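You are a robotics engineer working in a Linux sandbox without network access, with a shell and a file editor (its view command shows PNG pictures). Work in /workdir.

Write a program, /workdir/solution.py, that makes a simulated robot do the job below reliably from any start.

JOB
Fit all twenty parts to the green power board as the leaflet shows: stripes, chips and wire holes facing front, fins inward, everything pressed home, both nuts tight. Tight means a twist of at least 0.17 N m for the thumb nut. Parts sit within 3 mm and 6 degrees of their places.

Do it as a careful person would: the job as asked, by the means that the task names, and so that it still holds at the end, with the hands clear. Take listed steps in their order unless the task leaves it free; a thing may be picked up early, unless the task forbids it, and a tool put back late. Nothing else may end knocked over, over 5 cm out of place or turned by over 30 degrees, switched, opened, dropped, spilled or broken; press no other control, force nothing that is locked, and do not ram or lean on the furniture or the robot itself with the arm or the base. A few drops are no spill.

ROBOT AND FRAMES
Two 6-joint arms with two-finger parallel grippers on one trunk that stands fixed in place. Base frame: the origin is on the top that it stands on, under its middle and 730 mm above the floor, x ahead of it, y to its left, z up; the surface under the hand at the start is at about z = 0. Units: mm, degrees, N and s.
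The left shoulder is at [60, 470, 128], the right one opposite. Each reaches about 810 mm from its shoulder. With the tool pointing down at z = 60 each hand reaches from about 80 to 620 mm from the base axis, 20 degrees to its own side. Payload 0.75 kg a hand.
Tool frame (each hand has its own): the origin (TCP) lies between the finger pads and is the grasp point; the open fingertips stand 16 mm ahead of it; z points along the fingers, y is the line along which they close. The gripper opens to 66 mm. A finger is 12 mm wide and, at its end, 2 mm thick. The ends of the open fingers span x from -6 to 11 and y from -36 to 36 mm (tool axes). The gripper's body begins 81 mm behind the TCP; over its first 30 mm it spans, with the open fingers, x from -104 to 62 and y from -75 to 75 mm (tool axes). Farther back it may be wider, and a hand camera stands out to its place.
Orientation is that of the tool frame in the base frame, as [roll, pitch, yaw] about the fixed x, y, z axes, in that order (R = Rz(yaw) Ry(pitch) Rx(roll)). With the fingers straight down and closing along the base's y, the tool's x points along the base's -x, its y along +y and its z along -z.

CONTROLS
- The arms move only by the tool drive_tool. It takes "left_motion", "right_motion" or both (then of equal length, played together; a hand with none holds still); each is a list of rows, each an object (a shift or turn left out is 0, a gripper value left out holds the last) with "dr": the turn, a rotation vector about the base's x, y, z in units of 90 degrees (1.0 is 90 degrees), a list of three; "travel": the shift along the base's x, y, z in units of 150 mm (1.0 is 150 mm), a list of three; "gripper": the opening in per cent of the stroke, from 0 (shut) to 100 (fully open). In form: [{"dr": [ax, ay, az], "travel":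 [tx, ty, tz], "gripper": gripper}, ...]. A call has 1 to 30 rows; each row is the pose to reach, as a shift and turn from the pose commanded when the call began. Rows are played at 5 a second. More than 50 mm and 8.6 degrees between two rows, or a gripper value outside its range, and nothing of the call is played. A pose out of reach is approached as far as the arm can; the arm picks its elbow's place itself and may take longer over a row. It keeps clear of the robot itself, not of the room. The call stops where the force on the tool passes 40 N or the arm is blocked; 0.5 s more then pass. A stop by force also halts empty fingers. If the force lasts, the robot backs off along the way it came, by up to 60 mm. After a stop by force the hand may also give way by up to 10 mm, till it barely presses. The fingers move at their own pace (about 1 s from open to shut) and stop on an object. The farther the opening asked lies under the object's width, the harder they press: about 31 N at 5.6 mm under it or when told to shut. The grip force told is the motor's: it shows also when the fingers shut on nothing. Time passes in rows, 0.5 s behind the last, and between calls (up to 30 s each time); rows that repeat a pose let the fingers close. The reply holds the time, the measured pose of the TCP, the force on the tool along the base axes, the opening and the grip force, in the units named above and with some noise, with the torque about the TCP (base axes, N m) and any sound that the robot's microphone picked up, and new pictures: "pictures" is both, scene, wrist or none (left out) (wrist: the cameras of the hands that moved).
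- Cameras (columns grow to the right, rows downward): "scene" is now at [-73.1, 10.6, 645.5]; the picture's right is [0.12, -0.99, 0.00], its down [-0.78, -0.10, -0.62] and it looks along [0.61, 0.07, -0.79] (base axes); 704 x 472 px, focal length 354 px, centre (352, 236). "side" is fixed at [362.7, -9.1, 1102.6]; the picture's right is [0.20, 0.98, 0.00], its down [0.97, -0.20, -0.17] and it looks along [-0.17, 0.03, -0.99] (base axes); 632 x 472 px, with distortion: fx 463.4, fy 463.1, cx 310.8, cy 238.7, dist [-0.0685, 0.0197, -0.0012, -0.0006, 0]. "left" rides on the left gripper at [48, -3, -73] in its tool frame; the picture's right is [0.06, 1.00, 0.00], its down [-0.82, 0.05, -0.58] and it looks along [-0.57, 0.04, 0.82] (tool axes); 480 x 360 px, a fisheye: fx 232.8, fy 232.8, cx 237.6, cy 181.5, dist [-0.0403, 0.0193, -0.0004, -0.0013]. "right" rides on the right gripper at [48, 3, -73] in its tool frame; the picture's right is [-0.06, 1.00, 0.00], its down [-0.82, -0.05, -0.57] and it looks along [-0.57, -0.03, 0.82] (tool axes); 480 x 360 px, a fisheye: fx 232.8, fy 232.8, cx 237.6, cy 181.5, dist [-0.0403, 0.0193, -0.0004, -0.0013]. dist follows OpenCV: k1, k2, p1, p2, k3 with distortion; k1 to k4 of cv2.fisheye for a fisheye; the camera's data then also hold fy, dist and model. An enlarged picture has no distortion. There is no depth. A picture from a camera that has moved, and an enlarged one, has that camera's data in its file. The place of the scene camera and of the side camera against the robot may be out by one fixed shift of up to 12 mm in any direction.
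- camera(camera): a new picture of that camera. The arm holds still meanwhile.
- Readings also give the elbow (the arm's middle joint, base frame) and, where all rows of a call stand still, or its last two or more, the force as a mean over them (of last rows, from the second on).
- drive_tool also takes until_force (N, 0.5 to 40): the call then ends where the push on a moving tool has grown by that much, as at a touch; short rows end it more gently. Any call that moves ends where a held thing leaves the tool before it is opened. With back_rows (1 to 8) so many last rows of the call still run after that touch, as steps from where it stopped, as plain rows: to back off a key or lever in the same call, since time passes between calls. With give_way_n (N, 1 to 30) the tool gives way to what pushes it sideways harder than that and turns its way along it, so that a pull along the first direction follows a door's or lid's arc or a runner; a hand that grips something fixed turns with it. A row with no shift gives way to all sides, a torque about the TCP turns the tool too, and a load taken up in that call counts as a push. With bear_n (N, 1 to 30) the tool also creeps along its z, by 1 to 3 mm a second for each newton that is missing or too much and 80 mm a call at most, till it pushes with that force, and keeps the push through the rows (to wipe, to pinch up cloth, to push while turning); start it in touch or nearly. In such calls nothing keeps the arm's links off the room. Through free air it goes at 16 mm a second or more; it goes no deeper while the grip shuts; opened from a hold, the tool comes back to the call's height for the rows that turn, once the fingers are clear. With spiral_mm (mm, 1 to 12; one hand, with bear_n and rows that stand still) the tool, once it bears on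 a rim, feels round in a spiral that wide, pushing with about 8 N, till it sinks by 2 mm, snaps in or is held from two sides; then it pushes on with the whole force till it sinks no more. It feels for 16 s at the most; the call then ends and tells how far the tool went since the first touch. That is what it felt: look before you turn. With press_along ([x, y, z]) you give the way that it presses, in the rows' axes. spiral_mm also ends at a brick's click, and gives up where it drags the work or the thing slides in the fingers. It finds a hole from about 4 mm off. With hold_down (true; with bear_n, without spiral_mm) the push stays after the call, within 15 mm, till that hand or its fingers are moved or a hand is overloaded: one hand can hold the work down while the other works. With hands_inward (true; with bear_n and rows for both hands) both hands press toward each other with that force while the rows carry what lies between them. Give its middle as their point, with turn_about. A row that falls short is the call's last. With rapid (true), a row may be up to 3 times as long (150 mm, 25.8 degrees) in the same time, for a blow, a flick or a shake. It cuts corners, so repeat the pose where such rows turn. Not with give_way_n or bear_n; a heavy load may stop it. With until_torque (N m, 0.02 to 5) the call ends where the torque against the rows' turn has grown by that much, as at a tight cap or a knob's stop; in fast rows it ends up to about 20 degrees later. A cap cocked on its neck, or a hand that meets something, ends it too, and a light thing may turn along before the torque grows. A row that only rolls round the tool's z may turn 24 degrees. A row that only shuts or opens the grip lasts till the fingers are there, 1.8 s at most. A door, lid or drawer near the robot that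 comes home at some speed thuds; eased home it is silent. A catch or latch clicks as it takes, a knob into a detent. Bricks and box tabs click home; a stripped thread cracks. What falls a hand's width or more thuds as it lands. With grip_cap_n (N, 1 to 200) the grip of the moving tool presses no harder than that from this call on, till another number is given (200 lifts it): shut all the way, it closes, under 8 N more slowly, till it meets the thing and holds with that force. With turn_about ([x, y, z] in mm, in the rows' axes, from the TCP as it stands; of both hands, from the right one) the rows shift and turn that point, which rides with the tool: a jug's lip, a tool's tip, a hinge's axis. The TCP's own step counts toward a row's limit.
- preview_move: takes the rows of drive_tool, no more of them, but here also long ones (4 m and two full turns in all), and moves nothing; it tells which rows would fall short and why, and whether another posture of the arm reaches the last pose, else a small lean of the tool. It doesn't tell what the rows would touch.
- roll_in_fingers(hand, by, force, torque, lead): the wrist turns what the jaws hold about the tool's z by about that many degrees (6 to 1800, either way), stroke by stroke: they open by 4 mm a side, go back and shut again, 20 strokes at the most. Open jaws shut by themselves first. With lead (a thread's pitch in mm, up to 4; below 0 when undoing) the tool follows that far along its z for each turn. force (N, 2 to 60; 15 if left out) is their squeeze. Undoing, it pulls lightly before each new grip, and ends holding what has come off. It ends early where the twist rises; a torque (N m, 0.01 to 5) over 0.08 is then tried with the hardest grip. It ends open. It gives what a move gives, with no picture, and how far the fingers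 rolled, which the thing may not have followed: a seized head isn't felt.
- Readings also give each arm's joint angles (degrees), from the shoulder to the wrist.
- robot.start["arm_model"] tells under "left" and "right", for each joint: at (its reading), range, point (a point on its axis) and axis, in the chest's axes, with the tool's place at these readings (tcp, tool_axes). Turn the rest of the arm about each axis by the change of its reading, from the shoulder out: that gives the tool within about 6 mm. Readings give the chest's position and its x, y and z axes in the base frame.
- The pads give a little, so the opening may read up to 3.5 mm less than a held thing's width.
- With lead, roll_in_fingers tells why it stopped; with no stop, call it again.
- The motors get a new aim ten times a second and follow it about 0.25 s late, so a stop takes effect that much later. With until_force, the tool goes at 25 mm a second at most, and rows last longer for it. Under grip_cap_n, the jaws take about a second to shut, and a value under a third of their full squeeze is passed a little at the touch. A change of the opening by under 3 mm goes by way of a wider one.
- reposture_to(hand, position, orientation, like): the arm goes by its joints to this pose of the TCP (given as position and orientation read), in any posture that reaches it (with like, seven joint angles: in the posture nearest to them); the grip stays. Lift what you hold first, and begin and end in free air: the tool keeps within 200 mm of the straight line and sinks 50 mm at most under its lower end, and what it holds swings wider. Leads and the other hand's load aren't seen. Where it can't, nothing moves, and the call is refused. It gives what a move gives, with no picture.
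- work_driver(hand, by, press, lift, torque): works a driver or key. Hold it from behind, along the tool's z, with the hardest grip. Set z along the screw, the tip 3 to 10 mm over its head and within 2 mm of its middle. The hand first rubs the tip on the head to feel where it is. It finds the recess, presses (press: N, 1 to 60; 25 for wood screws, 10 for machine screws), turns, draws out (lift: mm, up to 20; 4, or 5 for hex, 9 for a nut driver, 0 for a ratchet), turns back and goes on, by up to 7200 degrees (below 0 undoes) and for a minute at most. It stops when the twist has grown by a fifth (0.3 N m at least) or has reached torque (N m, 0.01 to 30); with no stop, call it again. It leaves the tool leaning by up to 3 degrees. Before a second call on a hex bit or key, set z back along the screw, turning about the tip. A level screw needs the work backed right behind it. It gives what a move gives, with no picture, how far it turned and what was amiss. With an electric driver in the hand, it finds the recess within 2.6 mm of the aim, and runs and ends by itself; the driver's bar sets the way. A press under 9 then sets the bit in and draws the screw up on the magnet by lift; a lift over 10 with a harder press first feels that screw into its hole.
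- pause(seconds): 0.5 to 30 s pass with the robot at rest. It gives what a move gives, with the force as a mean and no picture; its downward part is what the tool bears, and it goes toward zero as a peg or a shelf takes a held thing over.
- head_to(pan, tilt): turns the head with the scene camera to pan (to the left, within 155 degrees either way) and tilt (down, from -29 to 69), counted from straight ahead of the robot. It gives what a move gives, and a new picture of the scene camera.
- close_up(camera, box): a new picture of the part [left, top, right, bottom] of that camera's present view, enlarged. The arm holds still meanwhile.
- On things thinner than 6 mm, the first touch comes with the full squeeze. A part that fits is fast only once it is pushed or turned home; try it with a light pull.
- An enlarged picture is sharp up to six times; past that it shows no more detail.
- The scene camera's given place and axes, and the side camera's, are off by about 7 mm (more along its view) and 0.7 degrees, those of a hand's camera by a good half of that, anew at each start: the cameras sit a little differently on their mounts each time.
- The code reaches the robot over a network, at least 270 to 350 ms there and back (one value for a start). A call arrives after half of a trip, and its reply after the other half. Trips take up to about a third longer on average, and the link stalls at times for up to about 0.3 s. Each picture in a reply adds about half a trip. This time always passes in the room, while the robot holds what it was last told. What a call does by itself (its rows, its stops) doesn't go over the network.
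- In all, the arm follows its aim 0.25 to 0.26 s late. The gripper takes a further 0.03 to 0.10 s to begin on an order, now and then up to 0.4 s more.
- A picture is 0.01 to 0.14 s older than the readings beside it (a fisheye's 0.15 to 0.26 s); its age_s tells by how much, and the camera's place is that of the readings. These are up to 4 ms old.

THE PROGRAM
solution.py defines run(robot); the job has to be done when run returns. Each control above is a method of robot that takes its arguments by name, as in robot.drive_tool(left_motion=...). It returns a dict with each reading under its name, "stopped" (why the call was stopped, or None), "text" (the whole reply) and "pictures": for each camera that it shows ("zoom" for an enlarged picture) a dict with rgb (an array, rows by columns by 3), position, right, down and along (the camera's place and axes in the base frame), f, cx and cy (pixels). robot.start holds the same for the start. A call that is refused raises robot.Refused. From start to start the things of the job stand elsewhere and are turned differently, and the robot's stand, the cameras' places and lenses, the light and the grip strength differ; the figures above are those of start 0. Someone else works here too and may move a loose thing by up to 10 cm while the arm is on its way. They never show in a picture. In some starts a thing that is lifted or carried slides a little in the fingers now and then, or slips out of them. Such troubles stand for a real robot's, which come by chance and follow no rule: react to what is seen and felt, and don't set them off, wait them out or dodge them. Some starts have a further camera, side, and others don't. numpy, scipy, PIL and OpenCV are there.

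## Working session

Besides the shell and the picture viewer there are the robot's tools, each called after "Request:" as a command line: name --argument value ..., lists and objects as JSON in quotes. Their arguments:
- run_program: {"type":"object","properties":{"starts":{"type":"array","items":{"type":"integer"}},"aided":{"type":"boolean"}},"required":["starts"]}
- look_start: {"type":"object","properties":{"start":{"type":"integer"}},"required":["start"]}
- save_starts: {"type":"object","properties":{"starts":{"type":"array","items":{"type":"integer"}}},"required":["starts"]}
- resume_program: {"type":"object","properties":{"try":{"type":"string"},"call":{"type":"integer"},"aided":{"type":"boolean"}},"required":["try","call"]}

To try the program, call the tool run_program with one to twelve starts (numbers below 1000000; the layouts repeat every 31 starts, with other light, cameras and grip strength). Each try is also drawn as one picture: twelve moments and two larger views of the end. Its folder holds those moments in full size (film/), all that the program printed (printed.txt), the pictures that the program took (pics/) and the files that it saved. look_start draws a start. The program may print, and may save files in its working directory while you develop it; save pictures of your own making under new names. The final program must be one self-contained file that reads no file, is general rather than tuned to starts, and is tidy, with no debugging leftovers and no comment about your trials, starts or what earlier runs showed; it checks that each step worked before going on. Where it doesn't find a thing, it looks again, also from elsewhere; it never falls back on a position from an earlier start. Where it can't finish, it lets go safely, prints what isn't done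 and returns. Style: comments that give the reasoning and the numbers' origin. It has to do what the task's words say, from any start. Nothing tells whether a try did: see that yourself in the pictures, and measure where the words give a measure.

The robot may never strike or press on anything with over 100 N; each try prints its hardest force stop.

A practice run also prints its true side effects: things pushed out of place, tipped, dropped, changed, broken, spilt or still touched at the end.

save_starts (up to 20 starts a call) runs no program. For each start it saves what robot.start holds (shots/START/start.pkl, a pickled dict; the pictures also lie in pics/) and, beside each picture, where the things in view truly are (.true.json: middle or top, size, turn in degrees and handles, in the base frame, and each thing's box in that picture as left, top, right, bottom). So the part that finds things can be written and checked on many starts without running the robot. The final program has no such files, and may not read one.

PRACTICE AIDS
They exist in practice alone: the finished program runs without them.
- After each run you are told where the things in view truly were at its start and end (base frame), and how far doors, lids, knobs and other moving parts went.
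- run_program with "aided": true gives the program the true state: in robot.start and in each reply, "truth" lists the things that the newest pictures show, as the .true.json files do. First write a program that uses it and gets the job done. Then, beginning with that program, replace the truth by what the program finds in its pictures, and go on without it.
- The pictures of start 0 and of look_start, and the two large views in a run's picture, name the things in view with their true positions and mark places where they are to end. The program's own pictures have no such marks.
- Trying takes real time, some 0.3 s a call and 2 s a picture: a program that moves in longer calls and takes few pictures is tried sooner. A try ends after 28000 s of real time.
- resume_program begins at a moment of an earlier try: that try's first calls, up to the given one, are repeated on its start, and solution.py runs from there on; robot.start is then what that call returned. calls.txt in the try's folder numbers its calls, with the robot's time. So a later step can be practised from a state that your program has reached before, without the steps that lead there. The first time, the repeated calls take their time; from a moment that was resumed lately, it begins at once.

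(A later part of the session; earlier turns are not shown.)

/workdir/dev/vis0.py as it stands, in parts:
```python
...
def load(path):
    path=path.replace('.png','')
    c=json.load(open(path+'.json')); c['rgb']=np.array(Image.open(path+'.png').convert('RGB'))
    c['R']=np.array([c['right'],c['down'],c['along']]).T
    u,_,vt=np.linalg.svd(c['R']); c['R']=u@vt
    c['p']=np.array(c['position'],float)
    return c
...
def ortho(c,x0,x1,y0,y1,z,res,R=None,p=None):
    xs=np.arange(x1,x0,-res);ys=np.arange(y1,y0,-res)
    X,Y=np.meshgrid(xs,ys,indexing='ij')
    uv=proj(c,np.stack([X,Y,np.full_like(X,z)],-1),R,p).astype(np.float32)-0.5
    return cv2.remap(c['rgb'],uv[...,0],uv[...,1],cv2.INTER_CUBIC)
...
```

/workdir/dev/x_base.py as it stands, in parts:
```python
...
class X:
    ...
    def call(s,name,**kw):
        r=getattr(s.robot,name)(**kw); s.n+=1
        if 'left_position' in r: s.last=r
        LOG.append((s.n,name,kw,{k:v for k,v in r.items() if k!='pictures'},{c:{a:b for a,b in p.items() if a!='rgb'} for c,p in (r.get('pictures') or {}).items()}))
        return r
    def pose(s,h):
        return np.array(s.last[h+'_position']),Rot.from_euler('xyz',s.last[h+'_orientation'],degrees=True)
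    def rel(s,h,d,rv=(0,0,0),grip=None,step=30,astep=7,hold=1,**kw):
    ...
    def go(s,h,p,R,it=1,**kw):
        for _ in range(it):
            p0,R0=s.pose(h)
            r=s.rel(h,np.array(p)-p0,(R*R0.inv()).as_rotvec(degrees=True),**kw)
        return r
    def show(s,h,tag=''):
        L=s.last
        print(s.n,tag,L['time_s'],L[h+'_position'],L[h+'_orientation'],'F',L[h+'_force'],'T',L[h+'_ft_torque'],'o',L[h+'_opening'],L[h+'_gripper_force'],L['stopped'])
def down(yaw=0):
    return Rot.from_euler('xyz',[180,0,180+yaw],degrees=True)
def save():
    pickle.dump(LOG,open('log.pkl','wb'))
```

```bash
cd /workdir; cat > tmp/t1.py <<'EOF'
import sys; sys.path.insert(0,'dev')
from vis0 import *
np.set_printoptions(precision=1,suppress=True,linewidth=150)
# board template from start 1
c=load('runs/004_start1/pics/007_zoom')
res=1.5
T=ortho(c,358-110,358+110,68-150,68+150,22,res)
def feat(im):
    g=im.astype(np.float32)+10; g=np.log(g); 
    return g-cv2.GaussianBlur(g,(0,0),12)
Tf=cv2.GaussianBlur(feat(T),(0,0),1)
for s in range(12):
    c=load(f'shots/{s}/pics/000_scene'); O=feat(ortho(c,100,700,-350,450,22,res))
    best=(-1,)
    for a in np.arange(-20,20.1,1):
        M=cv2.getRotationMatrix2D((Tf.shape[1]/2,Tf.shape[0]/2),a,1)
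        t=cv2.warpAffine(Tf,M,Tf.shape[1::-1])
        r=cv2.matchTemplate(O,t,cv2.TM_CCOEFF_NORMED); _,v,_,l=cv2.minMaxLoc(r)
        if v>best[0]: best=(v,a,700-(l[1]+Tf.shape[0]/2)*res,450-(l[0]+Tf.shape[1]/2)*res)
    v,a,x,y=best; R=Rot.from_euler('z',a,degrees=True).as_matrix()[:2,:2]
    o=''
    for n,p,sh in [('sT',(-12,-16),-470),('lT',(62,-36),-470),('chk',(74,-109),-470),('fuse',(-79,-65),-470),('hsB',(74,60),470),('nut',(50,30),470),('cap4',(-70,-11),470),('film',(-22,42),470)]:
        w=R@p+[x,y]; o+=f' {n} {np.hypot(w[0]-60,w[1]-sh):.0f}'
    print(s,np.array(best),o)
c=load('runs/004_start1/pics/014_zoom')
a=ortho(c,270,520,-400,-110,14,.4)
c=load('runs/004_start1/pics/013_zoom')
b=ortho(c,170,450,260,570,14,.4)
W=np.zeros((700,1500,3),np.uint8);W[:b.shape[0],:b.shape[1]]=b;W[:a.shape[0],775:775+a.shape[1]]=a
Image.fromarray(W).save('tmp/a.png')
EOF
python3 tmp/t1.py
```

```text
0 [  0.6   0.  363.2  22.5]  sT 558 lT 585 chk 538 fuse 483 hsB 541 nut 547 cap4 514 film 493
1 [  0.7   0.  355.8  66. ]  sT 592 lT 615 chk 565 fuse 518 hsB 505 nut 509 cap4 472 film 454
2 [  0.5   0.  328.8  22.5]  sT 541 lT 564 chk 514 fuse 468 hsB 517 nut 525 cap4 500 film 475
3 [  0.4   1.  369.2  72. ]  sT 604 lT 629 chk 580 fuse 529 hsB 509 nut 513 cap4 475 film 457
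4 [  0.7   0.  303.2  10.5]  sT 519 lT 539 chk 489 fuse 447 hsB 510 nut 520 cap4 501 film 473
5 [  0.6   1.  363.2  70.5]  sT 600 lT 624 chk 575 fuse 525 hsB 506 nut 510 cap4 473 film 455
6 [  0.6   0.  319.8  15. ]  sT 530 lT 552 chk 503 fuse 457 hsB 517 nut 526 cap4 503 film 477
7 [  0.7   0.  310.8  24. ]  sT 534 lT 555 chk 504 fuse 462 hsB 504 nut 513 cap4 491 film 464
8 [  0.6   0.  381.2  24. ]  sT 569 lT 597 chk 552 fuse 493 hsB 552 nut 558 cap4 522 film 503
9 [  0.4   0.  367.8  12. ]  sT 552 lT 579 chk 534 fuse 476 hsB 551 nut 558 cap4 526 film 505
10 [  0.7   0.  360.2  67.5]  sT 596 lT 619 chk 569 fuse 522 hsB 507 nut 511 cap4 473 film 455
11 [  0.7   0.  300.2  27. ]  sT 532 lT 551 chk 499 fuse 461 hsB 495 nut 505 cap4 485 film 457
```

View /workdir/tmp/a.png

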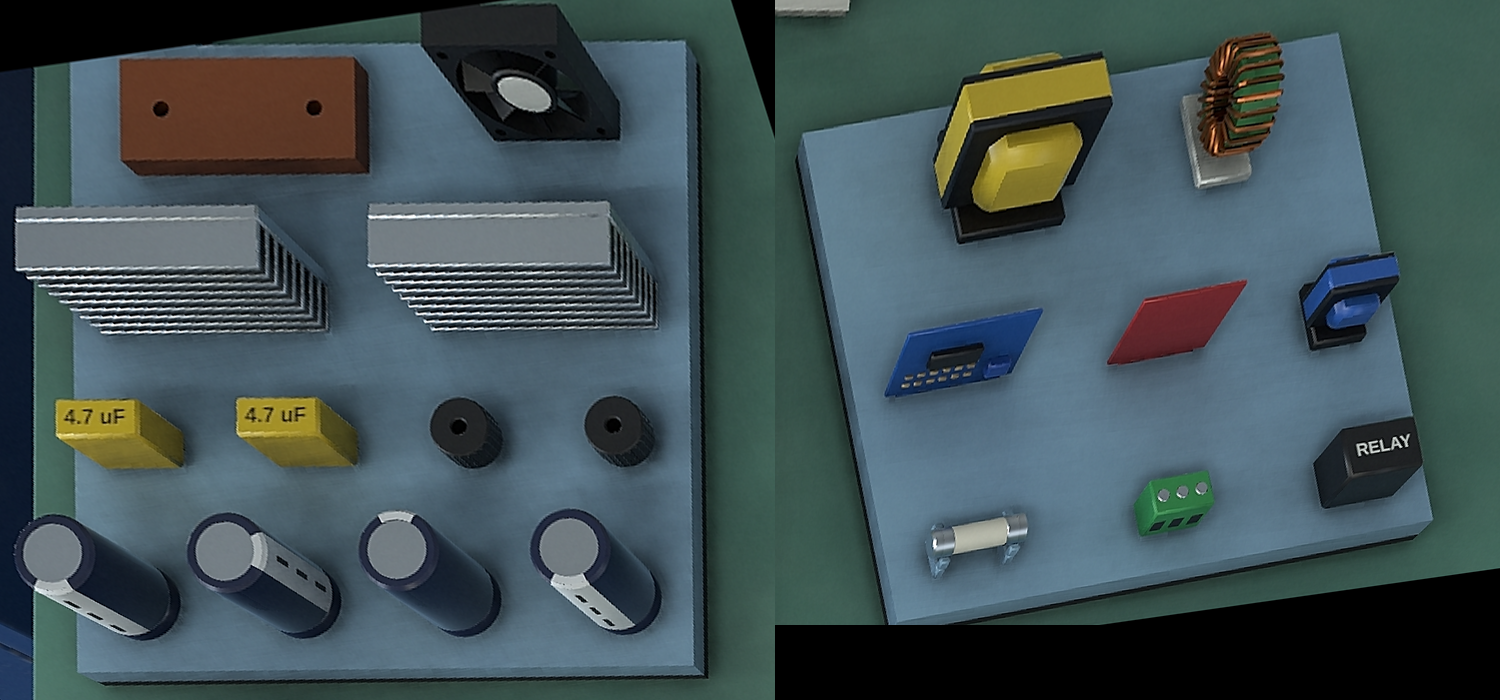

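```bash
cd /workdir; cat >> dev/x_base.py <<'EOF'
def fproj(c,Xw):
    R=np.array([c['right'],c['down'],c['along']]).T
    q=(np.asarray(Xw,float)-c['position'])@R
    r=np.hypot(q[0],q[1])+1e-12; th=np.arctan2(r,q[2]); k=c['dist']
    td=th*(1+k[0]*th**2+k[1]*th**4+k[2]*th**6+k[3]*th**8)
    return np.array([c['f']*q[0]/r*td+c['cx'],c['f']*q[1]/r*td+c['cy']])
def handcam(x,h):
    c=dict(x.robot.start['pictures'][h]); s=x.robot.start
    R0=Rot.from_euler('xyz',s[h+'_orientation'],degrees=True); p,R=x.pose(h); D=R*R0.inv()
    c['position']=p+D.apply(c['position']-np.array(s[h+'_position']))
    for k in ('right','down','along'): c[k]=D.apply(c[k])
    return c
def snap(x,h,name,box):
    from PIL import Image
    import json
    box=[int(max(0,box[0])),int(max(0,box[1])),int(min(480 if h!='scene' else 704,box[2])),int(min(360 if h!='scene' else 472,box[3]))]
    z=x.call('close_up',camera=h,box=box)['pictures']['zoom']
    Image.fromarray(z['rgb']).save(name+'.png')
    d={k:(v.tolist() if hasattr(v,'tolist') else v) for k,v in z.items() if k!='rgb'}
    d['read']={k:v for k,v in x.last.items() if k.startswith(('left','right'))}; d['hand']=h
    json.dump(d,open(name+'.json','w'))
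EOF
cat dev/x_base.py > solution.py; cat >> solution.py <<'EOF'
def parts(robot):
    x=X(robot); T=robot.start['truth']
    def get(n): return sorted([t for t in T if t['name']==n],key=lambda t:t['centre'][1])
    lt=get('large transformer')[0]; a=lt['yaw']+90; Rm=Rot.from_euler('z',a,degrees=True); o=np.array(lt['centre'])
    R={'lT':(0,0,33,54),'chk':(0,-88,33,45),'sT':(-78,-120,26,32),'red':(-78,-48,30,50),'blue':(-78,35,30,56),'fuse':(-144,42,24,44),'term':(-144,-40,22,30),'relay':(-144,-117,25,36)}
    x.go('right',[330,-330,200],down(a))
    for psi,tilt in ((0,0),(90,0),(90,28),(170,0)):
        for n,(dx,dy,z,sz) in R.items():
            if tilt and n not in('lT','sT','chk','fuse'): continue
            if psi==170 and n not in ('red','term','relay'): continue
            c=o+Rm.apply([dx,dy,0]); c[2]=z
            Rt=down(a+psi)*Rot.from_euler('y',-tilt,degrees=True)
            x.go('right',[c[0],c[1],92],Rt,it=2)
            cam=handcam(x,'right'); u=fproj(cam,c); w=233*sz/2/np.linalg.norm(c-cam['position'])+25
            snap(x,'right',f'{n}_{psi}_{tilt}',[u[0]-w,u[1]-w,u[0]+w,u[1]+w])
    x.go('right',[330,-330,200],down(90))
    a=get('clamp bar')[0]['yaw']+90
    L={'bar':(get('clamp bar')[0],95),'fan':(get('cooling fan')[0],65),'hs':(get('transistor heat sink')[0],95),'film':(get('film capacitor')[0],38),'nut':(get('thumb nut')[0],28),'cap':(get('striped capacitor')[0],52)}
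    x.go('left',[330,380,200],down(a))
    for psi in (0,-90,-170,90):
        if psi==90: x.go('left',[330,380,150],down(a-40))
        for n,(t,sz) in L.items():
            if psi==-170 and n not in('fan','hs'): continue
            c=np.array(t['centre'])
            x.go('left',[c[0],c[1],100],down(a+psi),it=2)
            cam=handcam(x,'left'); u=fproj(cam,c); w=233*sz/2/np.linalg.norm(c-cam['position'])+25
            snap(x,'left',f'{n}_{psi}_0',[u[0]-w,u[1]-w,u[0]+w,u[1]+w])
    save()
def arm(robot):
    x=X(robot); h='left'; k=[0]
    def pic(tag):
        x.show(h,tag); k[0]+=1; snap(x,h,f'b{k[0]:03d}',[130,0,350,170])
    x.go(h,[310,300,200],down()); x.go(h,[320,100,150],down()); pic('far')
    x.go(h,[320,100,150],down()); pic('again')
    x.go(h,[310,100,80],down()); pic('down')
    x.go(h,[310,100,80],down()); pic('again')
    x.go(h,[310,100,80],down()); pic('again')
    for ax in range(3):
        for sg,n in ((1,6),(-1,10),(1,4)):
            for i in range(n):
                d=np.zeros(3);d[ax]=sg
                x.rel(h,d); pic(f'{ax} {sg}')
    for ax in range(3):
        for sg,n in ((1,3),(-1,5),(1,2)):
            for i in range(n):
                d=np.zeros(3);d[ax]=sg*.7
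                x.rel(h,[0,0,0],d); pic(f'r{ax} {sg}')
    for psi in (-45,-90,0,45,90):
        x.go(h,[310,100,80],down(psi),it=2); pic(f'psi {psi}')
    save()
def run(robot):
    t0=time.time()
    if robot.start['left_position'][0]>287 and robot.start['left_position'][0]<290: parts(robot)
    else: arm(robot)
    print('real',time.time()-t0,t0)
EOF
```

```text
(no output)
```

Request:
run_program --starts '[1,2]' --aided true

```text
start 1: the program ran to its end; ended at 192 s after 133 calls; force stops 0; side effects: none; picture: runs/006_start1/film.png
truly, at the start (base frame, mm): transistor heat sink middle [331.0, 484.0, 32.0], turned -89.0 degrees; transistor heat sink middle [333.0, 353.0, 32.0], turned -89.0 degrees; cooling fan middle [402.0, 349.0, 39.0], turned 1.0 degrees; clamp bar middle [401.0, 470.0, 19.0], turned -89.0 degrees; film capacitor middle [270.0, 513.0, 24.0], turned -89.0 degrees; film capacitor middle [271.0, 444.0, 24.0], turned -89.0 degrees; large transformer middle [451.0, -199.0, 33.0], turned -79.0 degrees; small transformer middle [397.0, -332.0, 24.0], turned -79.0 degrees; ring choke middle [467.0, -285.0, 31.0], turned 11.0 degrees; relay middle [332.0, -341.0, 22.0], turned -79.0 degrees; thumb nut middle [272.0, 379.0, 22.0], turned -89.0 degrees; thumb nut middle [273.0, 319.0, 22.0], turned -89.0 degrees; striped capacitor middle [209.0, 513.0, 34.0], turned -89.0 degrees; striped capacitor middle [210.0, 449.0, 34.0], turned 1.0 degrees; striped capacitor middle [211.0, 385.0, 34.0], turned 91.0 degrees; striped capacitor middle [212.0, 322.0, 34.0], turned -89.0 degrees
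truly, at the end (base frame, mm): transistor heat sink middle [331.0, 484.0, 32.0], turned -89.0 degrees; transistor heat sink middle [333.0, 353.0, 32.0], turned -89.0 degrees; cooling fan middle [402.0, 349.0, 39.0], turned 1.0 degrees; clamp bar middle [401.0, 470.0, 19.0], turned -89.0 degrees; film capacitor middle [270.0, 513.0, 24.0], turned -89.0 degrees; film capacitor middle [271.0, 444.0, 24.0], turned -89.0 degrees; large transformer middle [451.0, -199.0, 33.0], turned -79.0 degrees; small transformer middle [397.0, -332.0, 24.0], turned -79.0 degrees; ring choke middle [467.0, -285.0, 31.0], turned 11.0 degrees; relay middle [332.0, -341.0, 22.0], turned -79.0 degrees; thumb nut middle [272.0, 379.0, 22.0], turned -89.0 degrees; thumb nut middle [273.0, 319.0, 22.0], turned -89.0 degrees; striped capacitor middle [209.0, 513.0, 34.0], turned -89.0 degrees; striped capacitor middle [210.0, 449.0, 34.0], turned 1.0 degrees; striped capacitor middle [211.0, 385.0, 34.0], turned 91.0 degrees; striped capacitor middle [212.0, 322.0, 34.0], turned -89.0 degrees
real 233.81109809875488 1798018604.8308449

start 2: the program ran to its end; ended at 219 s after 206 calls; force stops 0; side effects: none; picture: runs/006_start2/film.png
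truly, at the start (base frame, mm): transistor heat sink middle [342.0, 416.0, 32.0], turned -95.0 degrees; transistor heat sink middle [330.0, 286.0, 32.0], turned -95.0 degrees; cooling fan middle [399.0, 274.0, 39.0], turned -5.0 degrees; clamp bar middle [409.0, 395.0, 19.0], turned -95.0 degrees; film capacitor middle [284.0, 451.0, 24.0], turned -95.0 degrees; film capacitor middle [278.0, 382.0, 24.0], turned -95.0 degrees; large transformer middle [332.0, -285.0, 33.0], turned -100.0 degrees; small transformer middle [233.0, -390.0, 24.0], turned -100.0 degrees; ring choke middle [316.0, -372.0, 31.0], turned -10.0 degrees; relay middle [169.0, -375.0, 22.0], turned -100.0 degrees; thumb nut middle [272.0, 318.0, 22.0], turned -95.0 degrees; thumb nut middle [267.0, 258.0, 22.0], turned -95.0 degrees; striped capacitor middle [223.0, 457.0, 34.0], turned -95.0 degrees; striped capacitor middle [218.0, 393.0, 34.0], turned -5.0 degrees; striped capacitor middle [212.0, 330.0, 34.0], turned 85.0 degrees; striped capacitor middle [206.0, 267.0, 34.0], turned -95.0 degrees
truly, at the end (base frame, mm): transistor heat sink middle [342.0, 416.0, 32.0], turned -95.0 degrees; transistor heat sink middle [330.0, 286.0, 32.0], turned -95.0 degrees; cooling fan middle [399.0, 274.0, 39.0], turned -5.0 degrees; clamp bar middle [409.0, 395.0, 19.0], turned -95.0 degrees; film capacitor middle [284.0, 451.0, 24.0], turned -95.0 degrees; film capacitor middle [278.0, 382.0, 24.0], turned -95.0 degrees; large transformer middle [332.0, -285.0, 33.0], turned -100.0 degrees; small transformer middle [233.0, -390.0, 24.0], turned -100.0 degrees; ring choke middle [316.0, -372.0, 31.0], turned -10.0 degrees; relay middle [169.0, -375.0, 22.0], turned -100.0 degrees; thumb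 nut middle [272.0, 318.0, 22.0], turned -95.0 degrees; thumb nut middle [267.0, 258.0, 22.0], turned -95.0 degrees; striped capacitor middle [223.0, 457.0, 34.0], turned -95.0 degrees; striped capacitor middle [218.0, 393.0, 34.0], turned -5.0 degrees; striped capacitor middle [212.0, 330.0, 34.0], turned 85.0 degrees; striped capacitor middle [206.0, 267.0, 34.0], turned -95.0 degrees
0.14, 0.01] o 66.0 0.1 None
160 r1 -1 164.2 [308.1, 101.4, 73.6] [179.4, -1.4, -179.9] F [4.6, -5.1, 1.2] T [0.16, 0.15, 0.02] o 66.0 0.1 None
162 r1 -1 166.2 [308.2, 101.7, 72.8] [179.1, -0.9, -179.9] F [3.6, -5.3, 1.5] T [0.17, 0.17, 0.01] o 66.0 0.1 None
164 r1 -1 168.1 [308.6, 102.0, 72.3] [178.9, -0.4, -179.9] F [2.7, -4.8, 1.1] T [0.13, 0.14, 0.02] o 66.0 0.1 None
166 r1 -1 170.2 [309.3, 102.1, 69.4] [178.9, 0.3, -179.9] F [5.3, -5.7, 0.6] T [0.16, 0.16, 0.0] o 66.0 0.0 None
168 r1 1 172.2 [307.4, 101.3, 69.5] [179.0, 0.0, -179.8] F [0.5, -1.8, -1.9] T [-0.08, -0.15, 0.02] o 66.0 0.0 None
170 r1 1 174.2 [305.7, 102.7, 69.5] [178.9, -0.9, -179.8] F [-2.7, 3.8, -2.3] T [-0.19, -0.1, 0.03] o 66.0 0.1 None
172 r2 1 176.2 [305.9, 102.2, 70.3] [179.0, -0.8, -179.5] F [-2.3, 2.5, -1.9] T [-0.11, -0.09, -0.03] o 66.0 0.1 None
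174 r2 1 178.2 [306.3, 102.7, 70.9] [178.8, -0.7, -178.6] F [-1.4, 2.0, -1.6] T [0.02, 0.0, -0.02] o 66.0 0.0 None
176 r2 1 180.2 [306.6, 102.4, 71.3] [178.9, -0.7, -177.8] F [0.6, -1.1, 0.4] T [0.21, 0.13, -0.03] o 66.0 0.0 None
178 r2 -1 182.3 [307.0, 102.2, 71.6] [179.0, -0.6, -178.1] F [1.4, -1.0, -0.1] T [0.18, 0.11, 0.01] o 66.0 0.0 None
180 r2 -1 184.4 [307.4, 102.4, 71.7] [179.0, -0.5, -178.7] F [-1.4, 3.2, -2.3] T [-0.22, -0.09, 0.01] o 66.0 0.0 None
182 r2 -1 186.5 [307.4, 102.2, 72.1] [179.0, -0.6, -179.4] F [-2.7, 4.0, -3.0] T [-0.19, -0.1, 0.05] o 66.0 0.0 None
184 r2 -1 188.5 [306.7, 102.5, 72.7] [178.9, -0.8, 179.7] F [-2.3, 2.5, -1.5] T [-0.02, -0.02, -0.01] o 66.0 0.1 None
186 r2 -1 190.5 [307.2, 101.2, 73.1] [179.2, -0.7, 179.0] F [-4.0, 4.9, -1.6] T [-0.14, -0.14, 0.05] o 66.0 0.1 None
188 r2 1 192.5 [307.7, 101.3, 73.3] [179.1, -0.6, 179.3] F [1.5, -1.5, 0.3] T [0.11, 0.13, -0.02] o 66.0 0.0 None
190 r2 1 194.6 [307.4, 101.2, 73.3] [179.2, -0.7, -180.0] F [-1.1, 2.1, -1.3] T [-0.13, -0.14, -0.06] o 66.0 0.1 None
193 psi -45 199.1 [311.3, 101.3, 77.4] [179.9, -0.8, 135.2] F [2.0, -0.6, -0.9] T [0.1, 0.14, 0.01] o 66.0 0.1 None
196 psi -90 203.6 [310.9, 99.9, 79.1] [-179.4, -0.2, 89.7] F [1.7, -1.6, -2.7] T [-0.05, 0.05, 0.01] o 66.0 0.0 None
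199 psi 0 209.3 [309.4, 97.9, 80.1] [-179.9, 0.0, -179.3] F [1.8, -3.3, 1.5] T [0.22, 0.11, 0.03] o 66.0 0.0 None
202 psi 45 213.8 [310.0, 99.9, 79.5] [179.8, 0.4, -134.8] F [1.0, -2.1, 1.0] T [0.22, 0.05, -0.04] o 66.0 0.0 None
205 psi 90 218.3 [308.6, 98.9, 78.8] [179.9, 0.2, -90.1] F [1.8, -4.3, 0.1] T [0.14, 0.02, 0.05] o 66.0 0.1 None
real 312.6000473499298 1798018601.151864
```

```bash
cd /workdir; ls -d runs/*; tail -qn1 runs/00[67]*/printed.txt
```

```text
runs/002_start1
runs/003_start1
runs/004_start1
runs/005_start1
runs/006_start1
runs/006_start2
real 233.81109809875488 1798018604.8308449
real 312.6000473499298 1798018601.151864
```

```bash
cd /workdir/runs/006_start1; cat > ../../mont.py <<'EOF'
import sys,os
from PIL import Image, ImageDraw
def mont(files,out,cols=2,scale=1.0,rot=False,gamma=1):
    ims=[Image.open(f).convert('RGB') for f in files]
    ims=[i.resize((int(i.width*scale),int(i.height*scale)),Image.LANCZOS) for i in ims]
    if rot: ims=[i.rotate(180) for i in ims]
    if gamma!=1: ims=[i.point(lambda v:255*(v/255)**gamma) for i in ims]
    w=max(i.width for i in ims);h=max(i.height for i in ims)
    rows=(len(ims)+cols-1)//cols
    W=Image.new('RGB',(w*cols,h*rows))
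    for j,i in enumerate(ims):
        ImageDraw.Draw(i).text((3,3),os.path.basename(files[j])[:-4],fill=(255,255,0))
        W.paste(i,((j%cols)*w,(j//cols)*h))
    W.save(out)
if __name__=='__main__':
    mont(sys.argv[4:],sys.argv[1],int(sys.argv[2]),float(sys.argv[3]),bool(int(os.environ.get('ROT',0))),float(os.environ.get('G',1)))
EOF
ROT=1 G=.75 python3 ../../mont.py ../../tmp/a.png 4 1 lT_*.png relay_0_0.png sT_*.png relay_90_0.png chk_*.png relay_170_0.png; ROT=1 G=.75 python3 ../../mont.py ../../tmp/b.png 4 1 fuse_*.png blue_0_0.png term_*.png blue_90_0.png red_*.png
```

```text
(no output)
```

View /workdir/tmp/a.png

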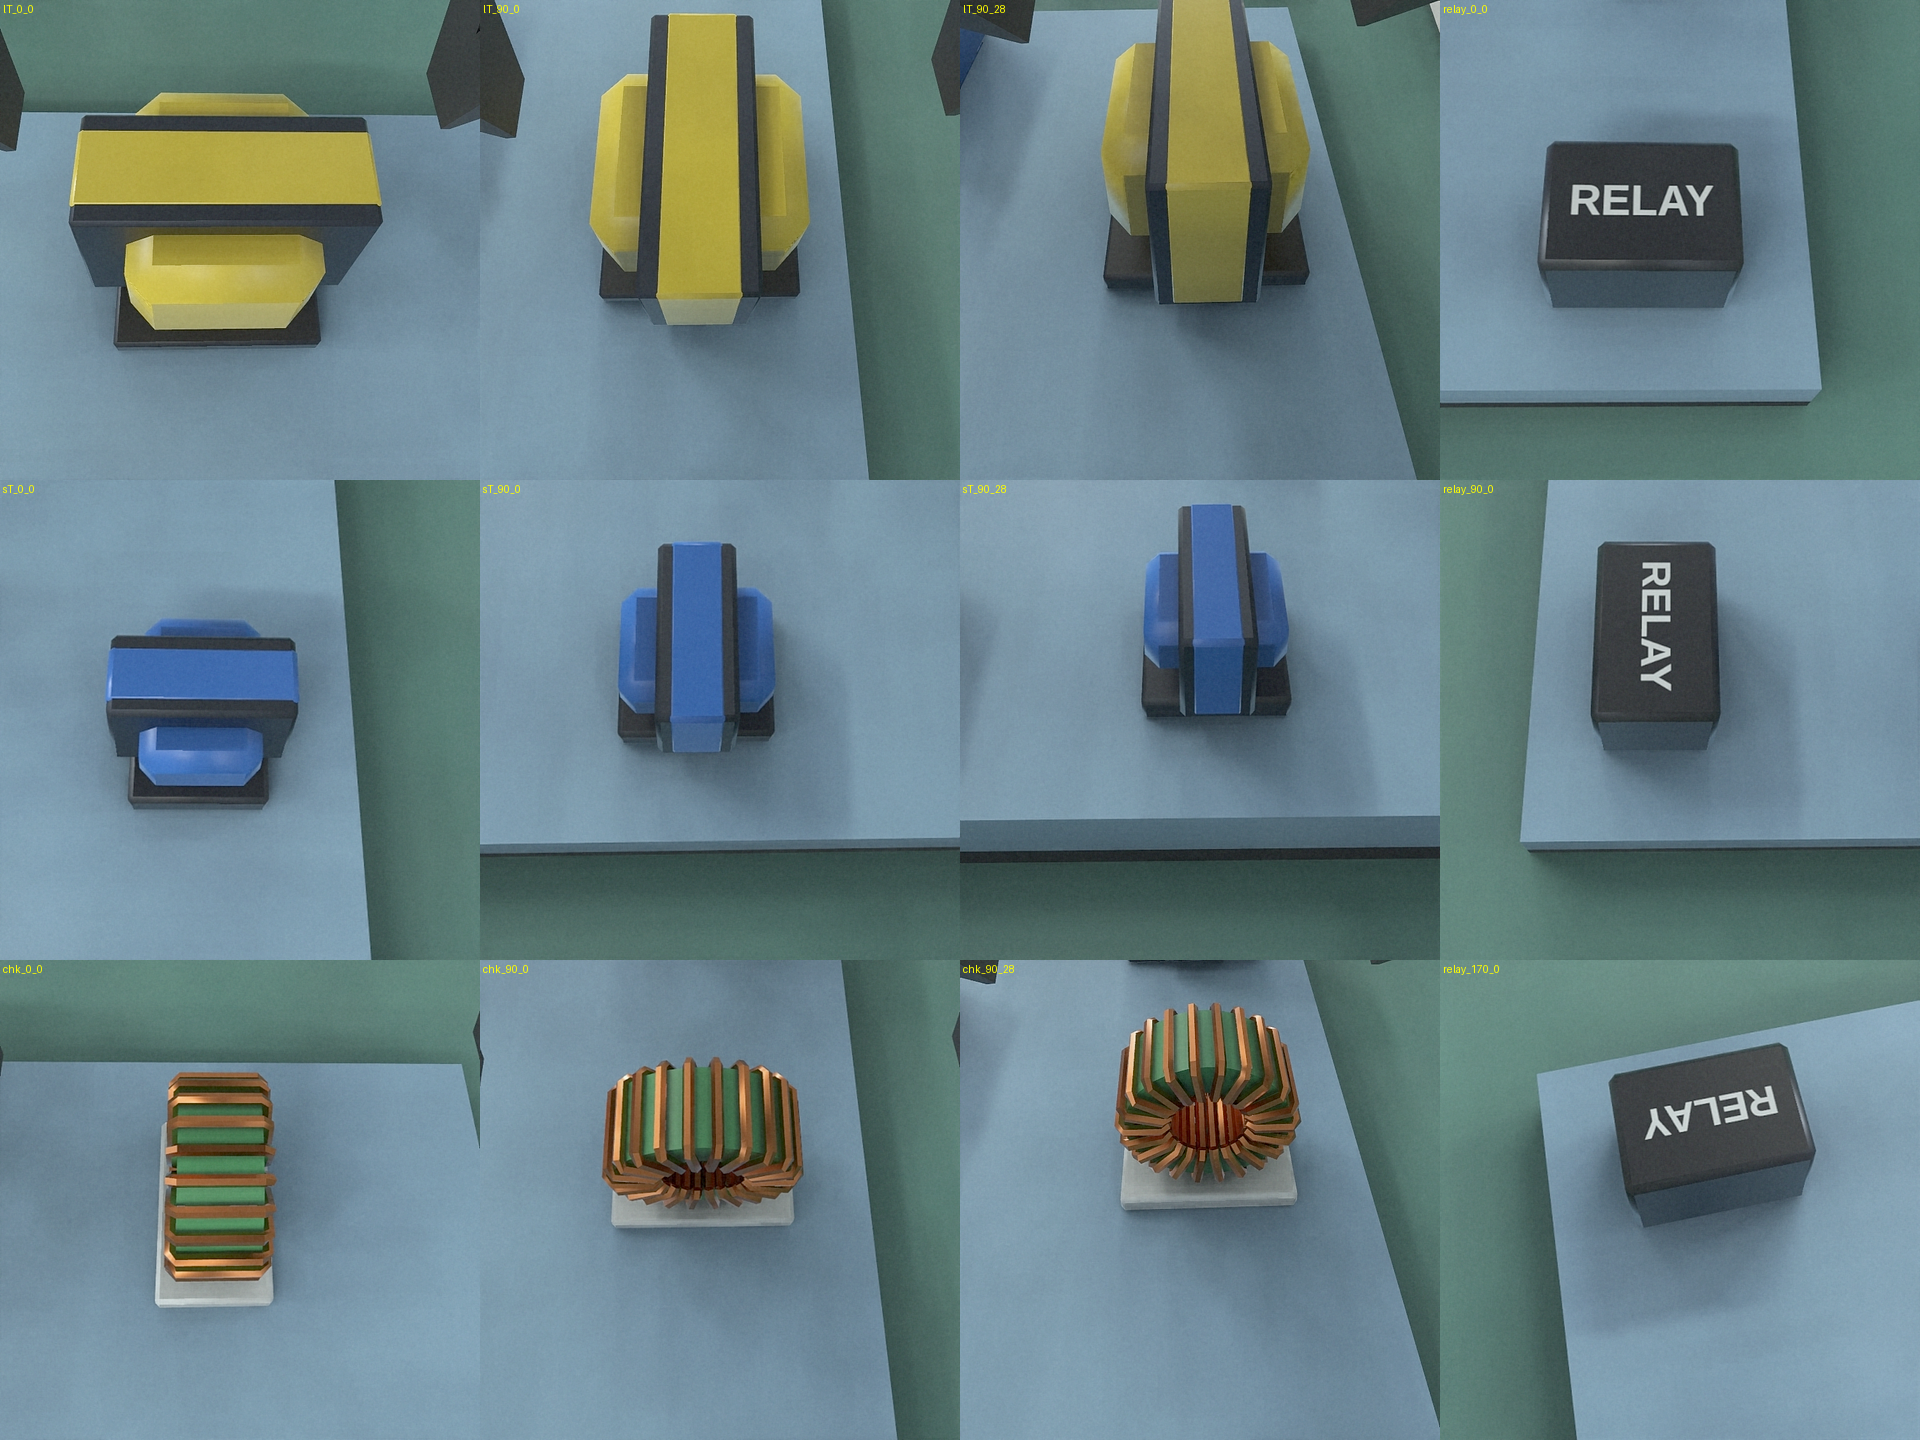

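View /workdir/tmp/b.png

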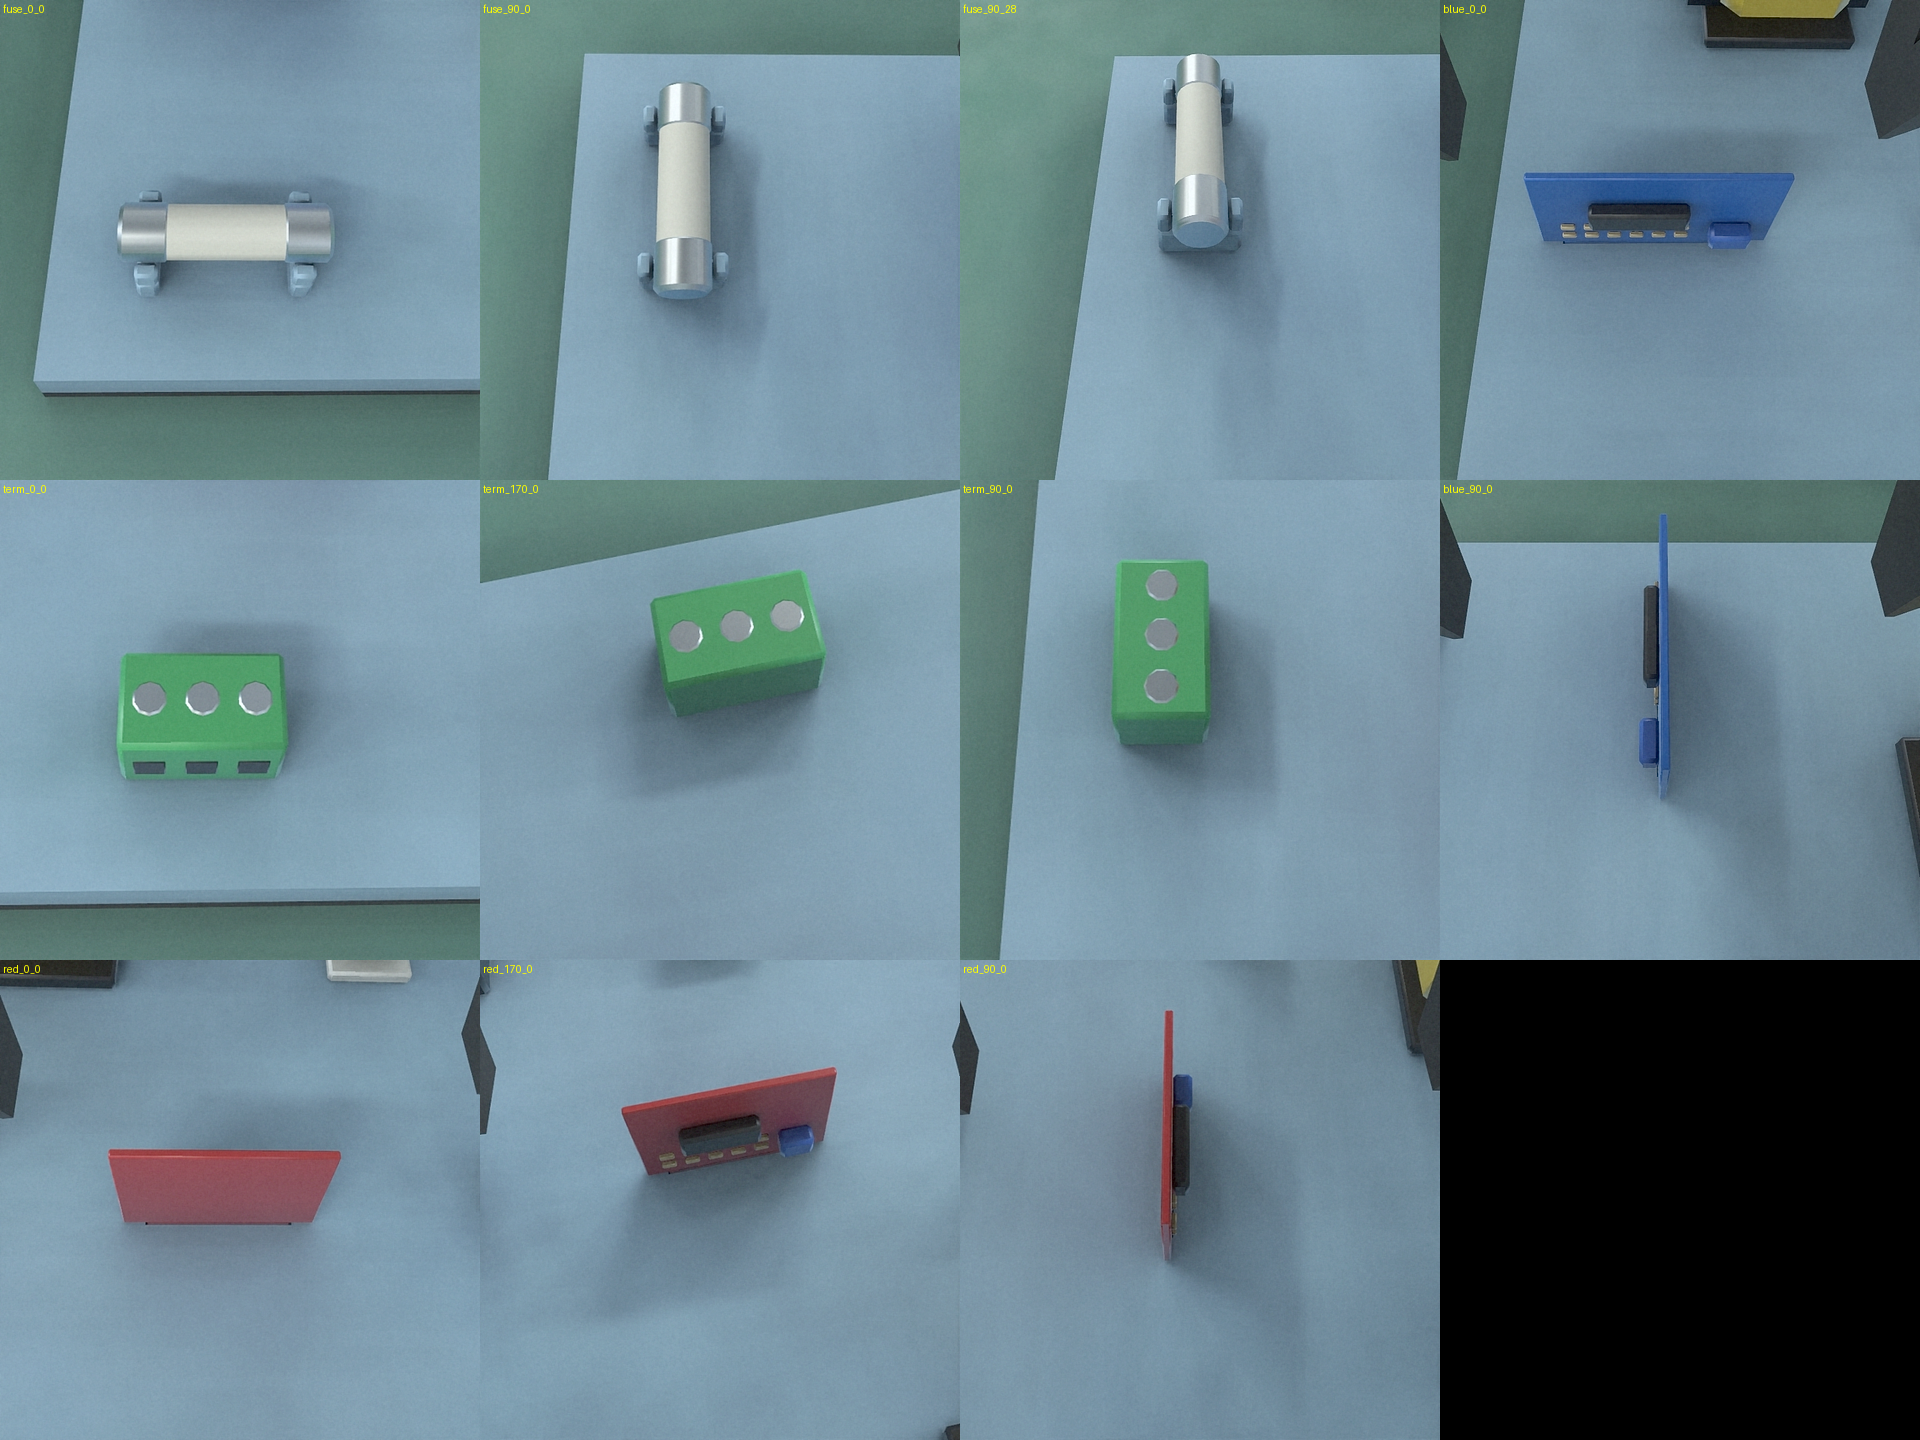

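```bash
cd /workdir/runs/006_start1; ROT=1 G=.75 python3 ../../mont.py ../../tmp/a.png 4 1 hs_0_0.png hs_-90_0.png hs_-170_0.png  bar_-90_0.png fan_0_0.png fan_-90_0.png fan_-170_0.png film_0_0.png cap_0_0.png cap_-90_0.png nut_0_0.png film_-90_0.png
```

```text
(no output)
```

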